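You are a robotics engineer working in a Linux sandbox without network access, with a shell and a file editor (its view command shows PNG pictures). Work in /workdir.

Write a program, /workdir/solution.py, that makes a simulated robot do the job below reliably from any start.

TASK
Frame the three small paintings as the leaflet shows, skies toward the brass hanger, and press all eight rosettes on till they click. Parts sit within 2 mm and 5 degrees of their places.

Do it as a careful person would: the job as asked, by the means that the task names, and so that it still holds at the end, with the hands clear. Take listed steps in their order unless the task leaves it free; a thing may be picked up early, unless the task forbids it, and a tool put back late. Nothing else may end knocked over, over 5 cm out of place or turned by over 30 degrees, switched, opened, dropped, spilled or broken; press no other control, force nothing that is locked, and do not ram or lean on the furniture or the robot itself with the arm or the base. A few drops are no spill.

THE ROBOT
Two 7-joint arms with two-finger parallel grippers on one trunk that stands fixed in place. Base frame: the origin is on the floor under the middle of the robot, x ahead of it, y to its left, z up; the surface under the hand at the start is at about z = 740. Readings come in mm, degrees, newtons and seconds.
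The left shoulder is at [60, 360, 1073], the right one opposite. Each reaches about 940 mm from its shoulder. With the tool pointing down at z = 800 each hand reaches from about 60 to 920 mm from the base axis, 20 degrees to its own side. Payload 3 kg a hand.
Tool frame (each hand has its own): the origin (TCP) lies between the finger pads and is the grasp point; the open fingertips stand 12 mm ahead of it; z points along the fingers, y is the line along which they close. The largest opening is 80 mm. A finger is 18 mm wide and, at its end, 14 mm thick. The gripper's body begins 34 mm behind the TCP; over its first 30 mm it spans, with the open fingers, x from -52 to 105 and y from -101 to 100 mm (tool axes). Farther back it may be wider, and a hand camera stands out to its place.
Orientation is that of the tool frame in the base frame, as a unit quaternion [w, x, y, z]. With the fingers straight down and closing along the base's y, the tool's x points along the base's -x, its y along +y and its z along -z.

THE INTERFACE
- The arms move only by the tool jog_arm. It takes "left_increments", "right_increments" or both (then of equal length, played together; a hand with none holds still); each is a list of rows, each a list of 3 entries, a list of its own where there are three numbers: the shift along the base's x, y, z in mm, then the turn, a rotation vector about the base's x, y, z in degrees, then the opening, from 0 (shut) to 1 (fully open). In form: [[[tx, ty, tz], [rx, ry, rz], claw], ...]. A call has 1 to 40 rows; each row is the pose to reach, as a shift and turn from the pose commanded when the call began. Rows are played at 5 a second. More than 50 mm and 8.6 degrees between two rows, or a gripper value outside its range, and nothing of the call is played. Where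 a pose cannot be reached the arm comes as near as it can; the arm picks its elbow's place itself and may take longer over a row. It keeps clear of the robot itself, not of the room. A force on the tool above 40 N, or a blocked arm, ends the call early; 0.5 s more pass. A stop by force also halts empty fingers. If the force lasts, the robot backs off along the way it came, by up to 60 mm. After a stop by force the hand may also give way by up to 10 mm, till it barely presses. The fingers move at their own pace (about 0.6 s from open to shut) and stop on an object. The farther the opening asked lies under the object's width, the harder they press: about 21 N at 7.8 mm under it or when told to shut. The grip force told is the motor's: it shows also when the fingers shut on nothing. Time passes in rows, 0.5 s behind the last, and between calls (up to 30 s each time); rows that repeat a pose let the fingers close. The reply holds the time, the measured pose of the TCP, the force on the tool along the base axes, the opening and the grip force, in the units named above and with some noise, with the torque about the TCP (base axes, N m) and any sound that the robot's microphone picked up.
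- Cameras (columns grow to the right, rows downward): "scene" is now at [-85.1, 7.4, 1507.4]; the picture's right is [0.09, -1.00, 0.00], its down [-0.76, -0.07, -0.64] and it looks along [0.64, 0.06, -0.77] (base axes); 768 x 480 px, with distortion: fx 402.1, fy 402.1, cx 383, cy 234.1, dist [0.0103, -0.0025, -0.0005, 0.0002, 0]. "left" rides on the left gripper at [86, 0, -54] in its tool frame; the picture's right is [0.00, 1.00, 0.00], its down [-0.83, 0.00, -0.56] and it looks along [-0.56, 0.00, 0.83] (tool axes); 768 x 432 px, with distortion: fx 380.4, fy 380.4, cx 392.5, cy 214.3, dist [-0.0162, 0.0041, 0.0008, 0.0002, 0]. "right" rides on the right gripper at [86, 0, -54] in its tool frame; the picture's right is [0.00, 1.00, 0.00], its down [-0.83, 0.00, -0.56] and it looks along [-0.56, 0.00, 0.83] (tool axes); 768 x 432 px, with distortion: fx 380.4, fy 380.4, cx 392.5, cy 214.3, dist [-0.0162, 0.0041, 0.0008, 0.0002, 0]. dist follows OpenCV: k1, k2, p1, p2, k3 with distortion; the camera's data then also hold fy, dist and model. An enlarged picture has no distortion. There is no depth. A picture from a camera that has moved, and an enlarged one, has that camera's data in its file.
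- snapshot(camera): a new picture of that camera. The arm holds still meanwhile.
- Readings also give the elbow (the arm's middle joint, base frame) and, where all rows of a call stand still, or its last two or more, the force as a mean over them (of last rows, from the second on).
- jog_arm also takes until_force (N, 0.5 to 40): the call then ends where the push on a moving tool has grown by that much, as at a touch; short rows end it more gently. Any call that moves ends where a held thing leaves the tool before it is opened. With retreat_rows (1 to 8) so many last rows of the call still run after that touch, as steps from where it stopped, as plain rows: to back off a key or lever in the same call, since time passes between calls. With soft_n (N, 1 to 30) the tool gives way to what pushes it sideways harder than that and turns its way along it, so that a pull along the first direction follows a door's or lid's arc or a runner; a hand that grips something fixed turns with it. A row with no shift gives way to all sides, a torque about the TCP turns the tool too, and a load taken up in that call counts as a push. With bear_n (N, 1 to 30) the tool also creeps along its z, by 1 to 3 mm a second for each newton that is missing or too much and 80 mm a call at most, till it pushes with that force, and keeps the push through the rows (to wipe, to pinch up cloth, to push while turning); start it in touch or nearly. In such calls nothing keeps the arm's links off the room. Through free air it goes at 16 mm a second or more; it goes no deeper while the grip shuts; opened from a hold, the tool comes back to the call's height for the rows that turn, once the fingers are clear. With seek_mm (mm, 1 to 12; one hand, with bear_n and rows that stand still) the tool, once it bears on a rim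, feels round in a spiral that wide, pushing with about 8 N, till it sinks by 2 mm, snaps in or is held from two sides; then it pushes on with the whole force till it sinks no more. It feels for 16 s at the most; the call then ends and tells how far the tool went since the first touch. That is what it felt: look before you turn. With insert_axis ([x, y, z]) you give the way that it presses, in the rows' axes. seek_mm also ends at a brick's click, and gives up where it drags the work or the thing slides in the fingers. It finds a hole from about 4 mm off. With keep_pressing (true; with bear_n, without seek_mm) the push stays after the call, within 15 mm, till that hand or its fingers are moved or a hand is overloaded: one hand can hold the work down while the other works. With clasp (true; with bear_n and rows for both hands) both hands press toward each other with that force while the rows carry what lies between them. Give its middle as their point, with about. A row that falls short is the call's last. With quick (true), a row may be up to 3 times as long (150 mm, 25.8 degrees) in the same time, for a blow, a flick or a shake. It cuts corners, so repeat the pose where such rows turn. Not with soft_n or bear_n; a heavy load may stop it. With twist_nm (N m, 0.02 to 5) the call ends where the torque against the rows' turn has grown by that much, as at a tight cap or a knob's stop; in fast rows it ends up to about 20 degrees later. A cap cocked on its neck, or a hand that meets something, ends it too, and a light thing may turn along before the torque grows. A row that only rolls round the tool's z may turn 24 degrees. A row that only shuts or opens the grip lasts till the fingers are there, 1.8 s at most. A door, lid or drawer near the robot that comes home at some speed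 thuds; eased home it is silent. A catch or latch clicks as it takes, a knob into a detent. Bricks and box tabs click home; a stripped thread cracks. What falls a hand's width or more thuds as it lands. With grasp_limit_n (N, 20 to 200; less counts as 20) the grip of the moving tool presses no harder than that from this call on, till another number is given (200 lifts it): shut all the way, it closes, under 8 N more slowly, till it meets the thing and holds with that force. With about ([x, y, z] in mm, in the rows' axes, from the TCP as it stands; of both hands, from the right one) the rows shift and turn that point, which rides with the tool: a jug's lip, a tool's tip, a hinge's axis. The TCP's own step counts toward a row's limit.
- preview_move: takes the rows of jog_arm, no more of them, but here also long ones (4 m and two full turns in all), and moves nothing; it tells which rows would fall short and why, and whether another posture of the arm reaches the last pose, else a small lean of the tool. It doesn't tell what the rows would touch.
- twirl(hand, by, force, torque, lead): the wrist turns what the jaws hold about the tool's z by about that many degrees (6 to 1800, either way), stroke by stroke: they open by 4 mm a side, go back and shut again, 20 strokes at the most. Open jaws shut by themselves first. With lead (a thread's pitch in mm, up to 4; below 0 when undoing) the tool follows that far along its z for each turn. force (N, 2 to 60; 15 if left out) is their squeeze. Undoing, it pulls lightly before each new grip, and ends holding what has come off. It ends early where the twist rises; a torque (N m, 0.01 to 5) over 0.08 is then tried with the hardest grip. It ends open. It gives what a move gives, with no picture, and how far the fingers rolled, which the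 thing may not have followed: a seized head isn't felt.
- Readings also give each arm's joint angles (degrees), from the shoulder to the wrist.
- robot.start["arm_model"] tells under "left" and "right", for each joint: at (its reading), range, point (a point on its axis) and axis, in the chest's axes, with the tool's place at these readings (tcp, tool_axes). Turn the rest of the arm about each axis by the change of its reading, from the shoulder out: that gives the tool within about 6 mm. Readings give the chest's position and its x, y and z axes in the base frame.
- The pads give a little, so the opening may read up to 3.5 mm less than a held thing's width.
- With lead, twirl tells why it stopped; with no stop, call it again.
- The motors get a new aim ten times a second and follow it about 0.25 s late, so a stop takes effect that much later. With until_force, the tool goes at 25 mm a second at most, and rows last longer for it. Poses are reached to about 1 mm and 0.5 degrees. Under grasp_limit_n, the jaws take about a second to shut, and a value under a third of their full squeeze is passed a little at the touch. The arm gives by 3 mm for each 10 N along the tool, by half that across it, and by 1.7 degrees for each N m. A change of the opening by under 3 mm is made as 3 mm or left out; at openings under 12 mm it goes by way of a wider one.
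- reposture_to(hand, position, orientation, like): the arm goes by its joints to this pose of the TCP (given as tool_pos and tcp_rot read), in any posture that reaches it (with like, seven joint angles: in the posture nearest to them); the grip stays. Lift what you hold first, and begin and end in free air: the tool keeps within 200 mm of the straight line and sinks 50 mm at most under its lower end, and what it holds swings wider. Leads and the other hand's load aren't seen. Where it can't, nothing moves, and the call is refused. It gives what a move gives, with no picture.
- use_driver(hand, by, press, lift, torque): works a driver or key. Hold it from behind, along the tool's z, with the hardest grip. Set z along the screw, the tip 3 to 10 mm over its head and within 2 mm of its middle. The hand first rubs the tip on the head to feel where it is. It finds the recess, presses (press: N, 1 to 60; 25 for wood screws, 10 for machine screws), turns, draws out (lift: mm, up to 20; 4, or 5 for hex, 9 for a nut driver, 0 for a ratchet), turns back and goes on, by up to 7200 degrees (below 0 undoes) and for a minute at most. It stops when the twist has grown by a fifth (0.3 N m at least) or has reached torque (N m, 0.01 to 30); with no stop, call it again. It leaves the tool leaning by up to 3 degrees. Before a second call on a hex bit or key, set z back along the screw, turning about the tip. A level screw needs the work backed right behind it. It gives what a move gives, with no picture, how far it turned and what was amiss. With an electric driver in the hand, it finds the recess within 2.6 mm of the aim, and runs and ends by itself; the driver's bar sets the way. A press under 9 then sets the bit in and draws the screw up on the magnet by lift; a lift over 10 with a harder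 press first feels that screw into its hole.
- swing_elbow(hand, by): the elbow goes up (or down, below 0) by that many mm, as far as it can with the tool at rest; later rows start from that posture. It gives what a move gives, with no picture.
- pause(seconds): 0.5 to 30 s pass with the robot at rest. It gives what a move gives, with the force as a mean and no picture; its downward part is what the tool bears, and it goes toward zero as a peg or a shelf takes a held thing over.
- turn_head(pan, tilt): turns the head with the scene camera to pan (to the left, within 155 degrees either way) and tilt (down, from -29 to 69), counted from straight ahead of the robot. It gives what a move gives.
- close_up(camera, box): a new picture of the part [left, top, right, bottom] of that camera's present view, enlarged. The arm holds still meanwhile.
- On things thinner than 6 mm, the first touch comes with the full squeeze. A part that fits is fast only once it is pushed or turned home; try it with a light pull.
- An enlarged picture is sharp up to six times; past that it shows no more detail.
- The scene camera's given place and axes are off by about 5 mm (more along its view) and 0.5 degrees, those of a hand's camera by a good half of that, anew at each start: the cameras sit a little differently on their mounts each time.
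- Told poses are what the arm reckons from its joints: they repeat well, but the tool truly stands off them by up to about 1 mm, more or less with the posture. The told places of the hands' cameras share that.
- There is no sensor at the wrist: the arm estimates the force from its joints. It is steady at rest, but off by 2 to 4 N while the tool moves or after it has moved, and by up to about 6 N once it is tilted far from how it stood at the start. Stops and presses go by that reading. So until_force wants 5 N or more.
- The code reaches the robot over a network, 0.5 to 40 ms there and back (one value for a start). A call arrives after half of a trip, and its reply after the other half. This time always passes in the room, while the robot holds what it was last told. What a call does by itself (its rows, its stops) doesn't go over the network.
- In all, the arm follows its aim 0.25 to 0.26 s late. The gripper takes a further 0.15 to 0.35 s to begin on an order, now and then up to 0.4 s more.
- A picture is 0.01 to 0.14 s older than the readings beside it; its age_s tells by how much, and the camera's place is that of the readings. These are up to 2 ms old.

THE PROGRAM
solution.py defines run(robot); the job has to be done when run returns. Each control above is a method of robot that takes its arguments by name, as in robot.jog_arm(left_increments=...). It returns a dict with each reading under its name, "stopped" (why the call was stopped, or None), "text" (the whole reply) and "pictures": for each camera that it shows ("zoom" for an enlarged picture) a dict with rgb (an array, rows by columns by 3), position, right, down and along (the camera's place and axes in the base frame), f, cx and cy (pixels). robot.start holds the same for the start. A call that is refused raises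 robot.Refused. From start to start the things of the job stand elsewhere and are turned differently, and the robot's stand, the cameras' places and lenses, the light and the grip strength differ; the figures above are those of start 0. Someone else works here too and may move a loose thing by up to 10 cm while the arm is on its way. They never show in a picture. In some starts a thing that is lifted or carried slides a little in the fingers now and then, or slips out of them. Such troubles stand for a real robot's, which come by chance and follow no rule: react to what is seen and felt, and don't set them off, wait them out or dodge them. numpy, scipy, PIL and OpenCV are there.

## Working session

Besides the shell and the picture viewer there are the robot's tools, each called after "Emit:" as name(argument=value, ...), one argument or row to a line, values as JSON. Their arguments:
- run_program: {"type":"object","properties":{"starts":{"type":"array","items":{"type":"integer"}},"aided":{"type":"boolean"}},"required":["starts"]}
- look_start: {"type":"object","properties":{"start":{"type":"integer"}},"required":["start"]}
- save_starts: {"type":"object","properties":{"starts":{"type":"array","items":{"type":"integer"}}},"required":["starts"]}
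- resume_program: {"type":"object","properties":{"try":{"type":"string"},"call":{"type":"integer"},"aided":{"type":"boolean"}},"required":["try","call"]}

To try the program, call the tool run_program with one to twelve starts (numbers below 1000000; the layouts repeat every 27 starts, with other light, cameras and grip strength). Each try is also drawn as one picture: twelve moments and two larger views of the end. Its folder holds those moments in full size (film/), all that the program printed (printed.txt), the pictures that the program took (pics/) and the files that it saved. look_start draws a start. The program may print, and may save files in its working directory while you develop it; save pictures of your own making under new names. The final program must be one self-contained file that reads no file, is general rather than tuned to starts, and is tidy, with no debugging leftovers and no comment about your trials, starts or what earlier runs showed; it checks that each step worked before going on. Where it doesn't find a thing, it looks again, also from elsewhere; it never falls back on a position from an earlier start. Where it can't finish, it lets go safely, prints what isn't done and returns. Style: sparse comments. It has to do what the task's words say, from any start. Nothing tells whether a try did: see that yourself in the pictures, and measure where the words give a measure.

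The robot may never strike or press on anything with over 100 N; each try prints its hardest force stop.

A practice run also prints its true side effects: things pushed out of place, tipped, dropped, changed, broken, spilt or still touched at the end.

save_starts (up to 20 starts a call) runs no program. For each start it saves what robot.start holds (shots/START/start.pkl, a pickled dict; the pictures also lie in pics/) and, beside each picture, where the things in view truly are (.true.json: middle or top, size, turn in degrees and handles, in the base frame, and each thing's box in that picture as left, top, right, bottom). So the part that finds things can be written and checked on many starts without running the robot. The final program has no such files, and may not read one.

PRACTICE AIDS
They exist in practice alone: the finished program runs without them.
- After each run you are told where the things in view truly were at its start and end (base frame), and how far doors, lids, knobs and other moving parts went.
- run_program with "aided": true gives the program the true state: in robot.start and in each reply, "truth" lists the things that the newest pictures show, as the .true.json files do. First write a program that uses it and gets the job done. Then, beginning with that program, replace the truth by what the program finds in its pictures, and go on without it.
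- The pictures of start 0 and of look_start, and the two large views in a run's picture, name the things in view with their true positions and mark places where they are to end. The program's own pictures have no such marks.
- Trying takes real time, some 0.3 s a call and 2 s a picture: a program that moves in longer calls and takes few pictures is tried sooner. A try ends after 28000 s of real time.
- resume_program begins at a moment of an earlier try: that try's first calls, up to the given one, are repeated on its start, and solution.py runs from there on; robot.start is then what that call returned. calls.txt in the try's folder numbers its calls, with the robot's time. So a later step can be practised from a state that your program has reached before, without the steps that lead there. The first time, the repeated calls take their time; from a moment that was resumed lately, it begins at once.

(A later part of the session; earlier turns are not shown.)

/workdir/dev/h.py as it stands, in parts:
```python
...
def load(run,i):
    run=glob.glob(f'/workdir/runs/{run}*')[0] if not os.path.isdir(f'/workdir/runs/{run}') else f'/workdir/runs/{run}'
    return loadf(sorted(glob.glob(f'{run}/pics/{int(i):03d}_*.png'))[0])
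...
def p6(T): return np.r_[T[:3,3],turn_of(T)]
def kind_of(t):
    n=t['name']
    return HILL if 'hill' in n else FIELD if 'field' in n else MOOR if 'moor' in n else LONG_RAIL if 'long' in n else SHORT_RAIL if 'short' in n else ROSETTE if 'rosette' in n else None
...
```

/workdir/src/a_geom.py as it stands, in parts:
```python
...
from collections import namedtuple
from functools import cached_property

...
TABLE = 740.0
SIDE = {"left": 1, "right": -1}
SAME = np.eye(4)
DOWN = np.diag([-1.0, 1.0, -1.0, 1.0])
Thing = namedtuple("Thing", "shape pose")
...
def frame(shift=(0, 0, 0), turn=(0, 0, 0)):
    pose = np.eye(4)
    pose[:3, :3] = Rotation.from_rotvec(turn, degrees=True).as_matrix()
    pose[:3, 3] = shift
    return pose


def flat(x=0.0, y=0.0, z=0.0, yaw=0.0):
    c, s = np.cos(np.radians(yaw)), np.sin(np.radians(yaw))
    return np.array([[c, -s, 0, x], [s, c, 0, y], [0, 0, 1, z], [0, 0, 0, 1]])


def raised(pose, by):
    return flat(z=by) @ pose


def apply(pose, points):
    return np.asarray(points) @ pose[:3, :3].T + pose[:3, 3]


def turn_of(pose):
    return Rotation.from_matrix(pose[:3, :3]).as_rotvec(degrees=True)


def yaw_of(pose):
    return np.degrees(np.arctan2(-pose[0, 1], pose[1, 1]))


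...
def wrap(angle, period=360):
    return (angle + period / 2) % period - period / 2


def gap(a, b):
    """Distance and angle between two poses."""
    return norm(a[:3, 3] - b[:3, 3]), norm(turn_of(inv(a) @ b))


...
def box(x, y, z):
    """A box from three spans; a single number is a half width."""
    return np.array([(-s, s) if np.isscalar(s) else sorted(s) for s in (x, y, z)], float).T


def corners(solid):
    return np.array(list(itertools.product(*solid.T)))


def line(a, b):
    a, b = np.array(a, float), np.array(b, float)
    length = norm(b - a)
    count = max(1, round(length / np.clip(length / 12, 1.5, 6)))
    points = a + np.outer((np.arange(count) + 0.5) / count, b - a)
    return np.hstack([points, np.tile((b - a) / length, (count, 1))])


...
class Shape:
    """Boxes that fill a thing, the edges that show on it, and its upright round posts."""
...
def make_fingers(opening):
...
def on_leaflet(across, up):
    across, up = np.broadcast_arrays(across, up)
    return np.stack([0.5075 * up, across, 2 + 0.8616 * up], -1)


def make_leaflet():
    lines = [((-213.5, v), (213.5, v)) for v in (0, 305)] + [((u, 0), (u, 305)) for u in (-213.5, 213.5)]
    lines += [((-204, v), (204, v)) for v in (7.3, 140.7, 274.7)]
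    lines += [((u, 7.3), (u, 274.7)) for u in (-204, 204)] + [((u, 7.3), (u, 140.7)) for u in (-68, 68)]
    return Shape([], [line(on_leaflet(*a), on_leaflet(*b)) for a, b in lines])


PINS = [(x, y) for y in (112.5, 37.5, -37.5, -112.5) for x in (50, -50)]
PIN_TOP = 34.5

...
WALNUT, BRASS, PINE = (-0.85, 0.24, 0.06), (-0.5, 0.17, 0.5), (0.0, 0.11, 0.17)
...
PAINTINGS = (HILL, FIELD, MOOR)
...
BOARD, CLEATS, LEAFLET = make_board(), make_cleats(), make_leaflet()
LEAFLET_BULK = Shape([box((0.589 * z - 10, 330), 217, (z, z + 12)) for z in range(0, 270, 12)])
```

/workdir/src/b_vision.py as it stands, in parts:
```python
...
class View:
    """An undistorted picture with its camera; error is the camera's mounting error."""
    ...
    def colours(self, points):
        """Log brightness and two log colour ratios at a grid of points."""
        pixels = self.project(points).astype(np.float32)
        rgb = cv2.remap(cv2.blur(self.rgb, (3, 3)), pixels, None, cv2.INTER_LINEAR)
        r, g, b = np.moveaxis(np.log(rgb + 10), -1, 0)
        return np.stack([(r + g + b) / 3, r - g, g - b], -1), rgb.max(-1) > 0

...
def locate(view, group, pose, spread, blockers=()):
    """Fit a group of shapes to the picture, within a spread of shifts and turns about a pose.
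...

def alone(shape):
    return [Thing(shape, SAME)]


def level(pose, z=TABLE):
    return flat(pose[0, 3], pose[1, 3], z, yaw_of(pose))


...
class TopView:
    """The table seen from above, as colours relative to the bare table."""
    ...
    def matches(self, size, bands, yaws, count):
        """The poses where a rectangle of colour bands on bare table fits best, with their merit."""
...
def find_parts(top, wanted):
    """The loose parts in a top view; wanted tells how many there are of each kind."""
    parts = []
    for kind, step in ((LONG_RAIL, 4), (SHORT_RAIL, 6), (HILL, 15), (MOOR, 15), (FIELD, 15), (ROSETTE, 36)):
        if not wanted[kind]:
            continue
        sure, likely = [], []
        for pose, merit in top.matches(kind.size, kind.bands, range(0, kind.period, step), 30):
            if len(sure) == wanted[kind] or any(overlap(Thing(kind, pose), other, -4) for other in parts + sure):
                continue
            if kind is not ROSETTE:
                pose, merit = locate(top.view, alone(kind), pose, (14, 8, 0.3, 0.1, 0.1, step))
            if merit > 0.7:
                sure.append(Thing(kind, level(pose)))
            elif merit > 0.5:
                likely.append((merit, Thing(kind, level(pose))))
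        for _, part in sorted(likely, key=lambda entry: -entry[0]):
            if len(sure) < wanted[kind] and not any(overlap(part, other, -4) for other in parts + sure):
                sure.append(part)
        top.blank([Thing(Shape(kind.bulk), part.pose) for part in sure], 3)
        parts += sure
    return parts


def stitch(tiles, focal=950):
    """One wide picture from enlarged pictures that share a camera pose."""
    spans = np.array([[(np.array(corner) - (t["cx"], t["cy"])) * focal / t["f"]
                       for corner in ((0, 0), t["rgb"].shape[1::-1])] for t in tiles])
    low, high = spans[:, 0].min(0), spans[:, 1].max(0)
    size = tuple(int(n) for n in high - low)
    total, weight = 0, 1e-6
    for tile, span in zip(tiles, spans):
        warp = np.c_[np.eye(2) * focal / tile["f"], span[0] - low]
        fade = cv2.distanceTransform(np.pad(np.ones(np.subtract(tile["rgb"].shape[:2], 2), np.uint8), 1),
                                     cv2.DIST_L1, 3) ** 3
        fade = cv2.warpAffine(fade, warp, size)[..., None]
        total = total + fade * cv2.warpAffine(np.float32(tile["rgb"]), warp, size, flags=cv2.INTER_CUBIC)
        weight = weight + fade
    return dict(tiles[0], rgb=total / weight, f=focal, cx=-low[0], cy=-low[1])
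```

View /workdir/tmp/a.png

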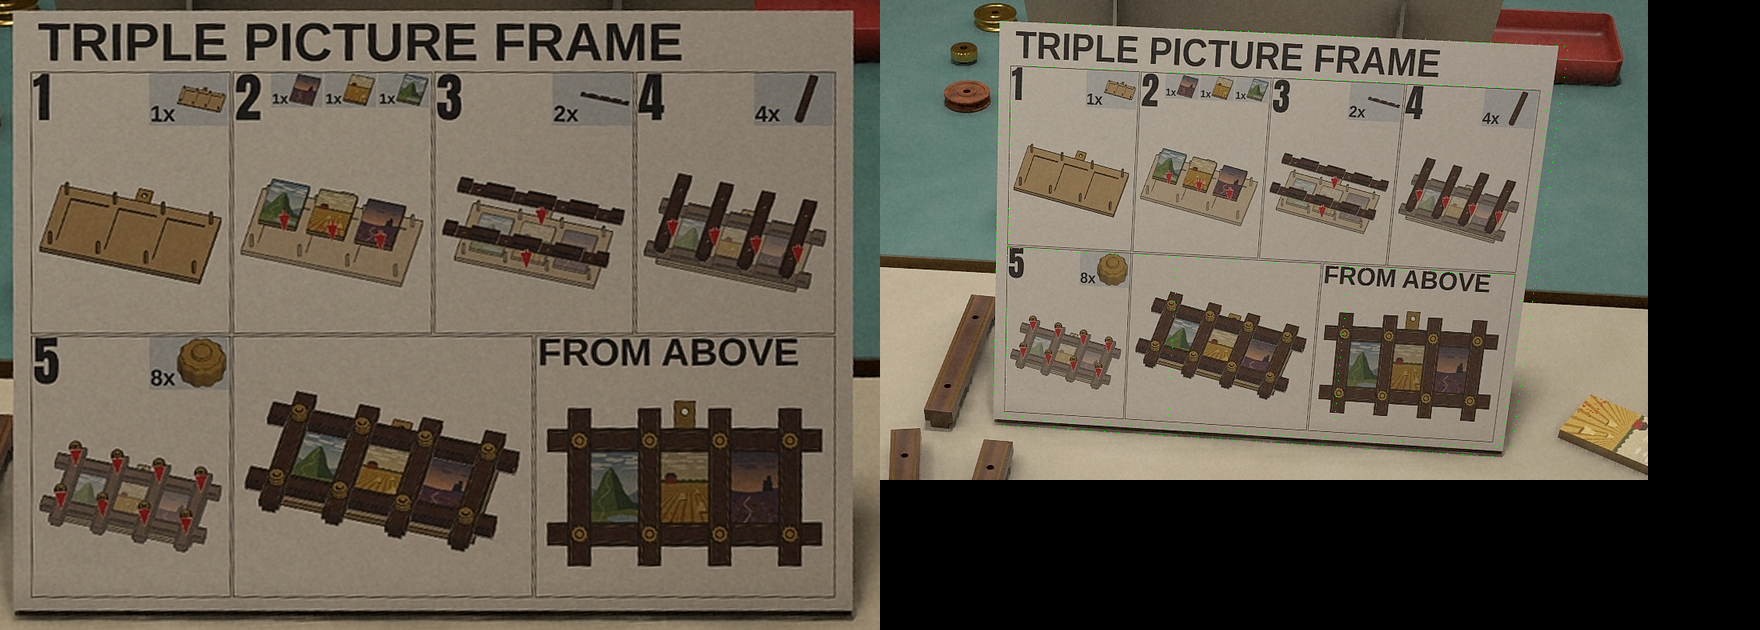

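```bash
cd /workdir; python3 - <<'E'
s=open('src/a_geom.py').read()
a=s.index('def make_leaflet'); b=s.index('PINS = [')
s=s[:a]+'''def make_leaflet():
    lines = [((-210, v), (210, v)) for v in (0, 299)] + [((u, 0), (u, 299)) for u in (-210, 210)]
    lines += [((-201, v), (201, v)) for v in (6.5, 138, 269)]
    lines += [((u, 6.5), (u, 269)) for u in (-201, 100.5, 201)]
    lines += [((u, 138), (u, 269)) for u in (0, -100.5)] + [((-50.5, 6.5), (-50.5, 138))]
    return Shape([], [line(on_leaflet(*a), on_leaflet(*b)) for a, b in lines])


'''+s[b:]
s=s.replace("2 + 0.8616 * up","3 + 0.8616 * up").replace("330), 217,","330), 213,").replace("0.589 * z - 10","0.589 * z - 6")
s=s.replace("from functools import cached_property","from functools import cached_property, lru_cache")
open('src/a_geom.py','w').write(s)
s=open('src/b_vision.py').read()
s=s.replace('''def alone(shape):
    return [Thing(shape, SAME)]
''','''def locate_one(view, thing, spread, blockers=(), pivot=(0, 0, 0)):
    """locate() for a single thing, whose turns go about a pivot in its own frame."""
    pivot = frame(pivot)
    pose, support = locate(view, [Thing(thing.shape, inv(pivot))], thing.pose @ pivot, spread, blockers)
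    return pose @ inv(pivot), support
''').replace("locate(top.view, alone(kind), pose, (14, 8, 0.3, 0.1, 0.1, step))","locate_one(top.view, Thing(kind, pose), (14, 8, 0.3, 0.1, 0.1, step))")
s=s.replace('''def stitch(''','''def read_leaflet(view, leaflet):
    """The paintings from left to right, as the leaflet's view from above shows them."""
    across, up = np.meshgrid(np.linspace(-8, 8, 9), np.linspace(47, 60, 9))
    grounds = [view.colours(apply(leaflet, on_leaflet(middle + across, up)))[0].mean((0, 1))
               for middle in (-91, -126.3, -161.6)]
    return max(itertools.permutations(PAINTINGS),
               key=lambda order: sum(kind.bands[0, 1:] @ seen[1:] for kind, seen in zip(order, grounds)))


def stitch(''')
open('src/b_vision.py','w').write(s)
E
echo 'def alone(shape): return [Thing(shape, SAME)]' >> dev/h.py
cat > src/c_plan.py <<'E'
# ---------------------------------------------------------------- planning

Grasp = namedtuple("Grasp", "cost hand pose opening grip")
Plan = namedtuple("Plan", "cost part grasp slot goal")

PITCHES = (0, 10, -10, 20, -20, 30, -30, 40, -40, 50, -50)
# Ways to lower the open fingers: spare opening, sideways shift, room around them, cost.
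ENTRIES = ((16, 0, 4, 0), (11, 0, 2.5, 0.3), (7, 0, 1.5, 0.8), (9, 2.5, 1, 1.2), (9, -2.5, 1, 1.2),
           (4, 0, 0.5, 2), (8, 2.8, 0, 3), (8, -2.8, 0, 3))
RELEASE = 4.0


class Terrain:
    """The height of whatever stands on the table, in half millimetre cells."""

    LOW = np.array([180, -720])

    def __init__(self, things):
        self.heights = np.full((2000, 3200), TABLE, np.float32)
        solids = [apply(pose, corners(solid)) for shape, pose in things for solid in shape.solids]
        for spots in sorted(solids, key=lambda spots: spots[:, 2].max()):
            cells = np.int32(2 * (spots[:, :2] - self.LOW) + 0.5)[:, ::-1]
            cv2.fillConvexPoly(self.heights, cv2.convexHull(np.ascontiguousarray(cells)), float(spots[:, 2].max()))

    def clearance(self, pose, points):
        spots = apply(pose, points)
        i, j = np.clip(np.int32(2 * (spots[:, :2] - self.LOW) + 0.5), 0, (1999, 3199)).T
        return (spots[:, 2] - self.heights[i, j]).min()


def skin(solid, margin, step, face):
    """Points on one z face of a widened box (0 low, 1 high), and up its two x faces."""
    low, high = solid + np.outer((-margin, margin), (1, 1, 0))
    xs, ys, zs = (np.linspace(a, b, 1 + int(np.ceil((b - a) / step))) for a, b in zip(low, high))
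    return np.array([*itertools.product(xs, ys, [solid[face, 2]]),
                     *itertools.product(xs[[0, -1]], ys, zs[::2])])


@lru_cache(maxsize=None)
def gripper_points(opening, margin):
    hard = [box(30, 101, (-110, -32)), box((-52, -27), 19, (-110, -43)), box((72, 106), 16, (-80, -36))]
    points = [skin(solid, margin, 3.5, 1) for solid in make_fingers(opening - 1.2).solids]
    points += [skin(solid, margin + 3, 7, 1) for solid in hard]
    return np.vstack(points + [skin(box(65, 65, (-330, -110)), margin, 25, 1)])


def shoulder(hand):
    return np.array([60, 360 * SIDE[hand], 1073])


def wrist_twist(hand, pose):
    """How far the last joint stands from the middle of its range, and the yaw of that middle."""
    x, y, _ = pose[:3, 3] - shoulder(hand)
    middle = np.degrees(np.arctan2(y, x)) - 45 * SIDE[hand]
    return wrap(yaw_of(pose) - middle), middle


def strain(hand, pose):
    """How awkward a tool pose is for an arm; infinite when out of reach."""
    axis = pose[:3, 2]
    back = shoulder(hand) - (pose[:3, 3] - 207 * axis)
    inward = back - (back @ axis) * axis
    slack = 719.4 - norm(back - 88 * inward / norm(inward))
    twist = abs(wrist_twist(hand, pose)[0])
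    across = -SIDE[hand] * pose[1, 3]
    if slack < 5 or twist > 150 or across > 330:
        return np.inf
    return max(0, 45 - slack) / 12 + max(0, twist - 80) / 40 + max(0, across - 60) / 200


def grips(kind):
    """Tool poses in a part's frame, each with its cost."""
    for spot, pitch, tip in itertools.product(kind.spots, PITCHES, kind.tips):
        height = tip + 12 * np.cos(np.radians(pitch)) + 9 * abs(np.sin(np.radians(pitch)))
        cost = (spot / 45) ** 2 + abs(spot) / 60 + (pitch / 16) ** 2 + abs(pitch) / 12 + 0.5 * (tip < kind.tips[0])
        for flip in (0, 180) if kind.period == 360 else (0,):
            yield cost, flat(spot, 0, height, flip) @ frame(turn=(0, pitch, 0)) @ DOWN


def twins(thing):
    """The poses in which a part looks the same."""
    return [thing.pose @ flat(yaw=yaw) for yaw in range(0, 360, thing.shape.period)]


def grasps(part, terrain, hands):
    """For each hand and grip, the best way to take a part, the cheapest first."""
    found = []
    for hand, (cost, grip) in itertools.product(hands, grips(part.shape)):
        ways = []
        for pose in twins(part):
            effort = strain(hand, pose @ grip)
            for spare, shift, room, extra in ENTRIES if effort < np.inf else ():
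                opening, tool = part.shape.size[1] + spare, pose @ grip @ flat(y=shift)
                if terrain.clearance(tool, gripper_points(opening, room)) > 0.8:
                    ways.append(Grasp(cost + effort + extra, hand, tool, opening, grip))
                    break
        found += sorted(ways, key=lambda way: way.cost)[:1]
    return sorted(found, key=lambda way: way.cost)


def best_goal(hand, grip, slot, terrain):
    """The cost and pose of the best way to set a held part down at a slot."""
    points = gripper_points(slot.shape.size[1] + RELEASE, 0)
    ways = [(strain(hand, pose @ grip), pose) for pose in twins(slot)]
    for cost, pose in sorted(ways, key=lambda way: way[0]):
        if cost < np.inf and terrain.clearance(pose @ grip, points) > 0.4:
            return cost, pose
    return np.inf, None


def best_plan(part, ways, slots, terrain):
    """The cheapest pair of a grasp and a slot; slots come with a cost of their own."""
    best = Plan(np.inf, part, None, None, None)
    for grasp in ways:
        for extra, slot in slots:
            if grasp.cost + extra < best.cost:
                cost, goal = best_goal(grasp.hand, grasp.grip, slot, terrain)
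                if grasp.cost + extra + cost < best.cost:
                    best = Plan(grasp.cost + extra + cost, part, grasp, slot, goal)
    return best


def between(hand, a, b, step, turn_step=6.0):
    """Poses along the straight line from a to b, turning the way that the wrist allows."""
    yaws = [sum(wrist_twist(hand, pose)) for pose in (a, b)]
    rests = [flat(yaw=-yaw) @ pose for yaw, pose in zip(yaws, (a, b))]
    lean = turn_of(rests[1] @ inv(rests[0]))
    shift = b[:3, 3] - a[:3, 3]
    count = int(np.ceil(max(norm(shift) / step, (abs(yaws[1] - yaws[0]) + norm(lean)) / turn_step, 0.5)))
    poses = []
    for t in np.arange(1, count + 1) / count:
        poses.append(flat(yaw=yaws[0] + t * (yaws[1] - yaws[0])) @ frame(turn=t * lean) @ rests[0])
        poses[-1][:3, 3] = a[:3, 3] + t * shift
    return poses


def route(hand, a, b, points, terrain, room):
    """Poses from above a to above b that keep the points clear of the terrain."""
    routes = []
    for pull_a, pull_b in itertools.product((0, 130), repeat=2):
        stops = [a, flat(-pull_a) @ a, flat(-pull_b) @ b, b]
        poses = [a] + [pose for pair in zip(stops, stops[1:]) if gap(*pair) > (0.1, 0.1)
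                       for pose in between(hand, *pair, 22)]
        lifts = maximum_filter1d([max(0, room - terrain.clearance(pose, points)) for pose in poses], 5)
        poses = [raised(pose, lift) for pose, lift in zip(poses, lifts)]
        unreachable = any(strain(hand, pose) == np.inf for pose in poses[1:-1])
        routes.append((lifts.max() + 0.25 * (pull_a + pull_b) + 200 * unreachable, poses))
        if routes[0][0] < 65:
            break
    return min(routes, key=lambda entry: entry[0])[1]


E
cat > dev/u6.py <<'E'
from h import *
import pickle
# planner statistics on the true layouts
def board_of(s):
    st=pickle.load(open(f'/workdir/shots/{s}/start.pkl','rb')); v=View(st['pictures']['scene']); top=TopView(v)
    r=max((locate(v,alone(BOARD),p,(14,14,8,.5,.5,3)) for p,m in top.matches((130,255),[PINE],[0],4)),key=lambda r:r[1])
    B=r[0]; bx=660 if B[0,3]<685 else 710; by=round((B[1,3]-30)/50)*50+30
    L,q=locate(v,alone(LEAFLET),B@flat(205,-5),(35,60,5,.5,1,6))
    return flat(bx,by,TABLE),inv(level(B))@level(L),r[1],q,B
out={}
for s in range(27):
    B,L,q,q2,raw=board_of(s); T={}
    for f in glob.glob(f'/workdir/shots/{s}/pics/*.true.json'):
        j=json.load(open(f)); j=j if isinstance(j,list) else j.get('things',j)
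        for t in j:
            if kind_of(t): T[tuple(t['centre'])]=t
    out[s]=(B,B@L,list(T.values())); print(s,p6(raw)[[0,1]],'%.2f'%q,p6(L)[[0,1,5]],'%.2f'%q2,len(T),end=' | ' if s%2==0 else '\n')
pickle.dump(out,open('/workdir/tmp/lay.pkl','wb'))
E
cd dev; python3 u6.py
```

```text
0 [658.65  22.74] 0.61 [208.61 -19.44   0.06] 0.46 16 | 1 [662.11 -13.13] 0.57 [205.11  -3.36   0.2 ] 0.53 16
2 [663.75 -13.84] 0.58 [212.32  -7.15   1.5 ] 0.51 16 | 3 [661.15  73.7 ] 0.58 [217.74  -7.62  -1.7 ] 0.52 16
4 [654.21  29.5 ] 0.57 [207.62  -3.44  -0.72] 0.47 16 | 5 [657.96 177.53] 0.56 [216.45  -9.11  -1.1 ] 0.56 16
6 [652.66 -19.87] 0.52 [216.38  50.35  -0.06] 0.46 16 | 7 [652.54 185.59] 0.65 [212.13 -15.65   0.92] 0.69 16
8 [655.32  39.19] 0.57 [206.56 -12.02   1.84] 0.52 16 | 9 [660.12 -17.15] 0.57 [221.83  -5.91  -1.68] 0.33 16
10 [705.12  29.69] 0.57 [199.43  11.69  -1.7 ] 0.55 16 | 11 [659.99  37.42] 0.54 [192.4  -65.51   3.54] 0.41 16
12 [660.28  29.96] 0.58 [195.63  48.16  -2.55] 0.57 16 | 13 [663.7   22.28] 0.53 [144.97  11.24  -5.55] 0.51 16
14 [665.25 121.79] 0.48 [199.24 -23.04  -5.48] 0.52 16 | 15 [660.33  77.54] 0.50 [203.39   9.9   -3.55] 0.48 16
16 [653.86  85.96] 0.59 [220.29  -6.95  -0.02] 0.54 16 | 17 [661.37  33.58] 0.56 [167.37  17.49   0.35] 0.46 16
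18 [660.14  78.33] 0.56 [174.2  -67.4   -1.46] 0.62 16 | 19 [659.22  30.86] 0.58 [207.33 -31.57  -3.97] 0.53 16
20 [664.51 186.09] 0.61 [203.75   0.31  -0.42] 0.50 16 | 21 [718.19  89.33] 0.51 [177.64 -58.85  -2.14] 0.57 16
22 [695.37  36.43] 0.55 [217.55  -0.69   0.29] 0.56 16 | 23 [665.36 128.82] 0.55 [220.63  12.41  -0.2 ] 0.50 16
24 [669.48 131.28] 0.63 [202.42  -5.06   1.36] 0.51 16 | 25 [650.2  -65.85] 0.53 [212.89   9.42  -0.28] 0.36 16
26 [713.67  73.46] 0.64 [207.42  14.17   0.92] 0.59 16 | 
```

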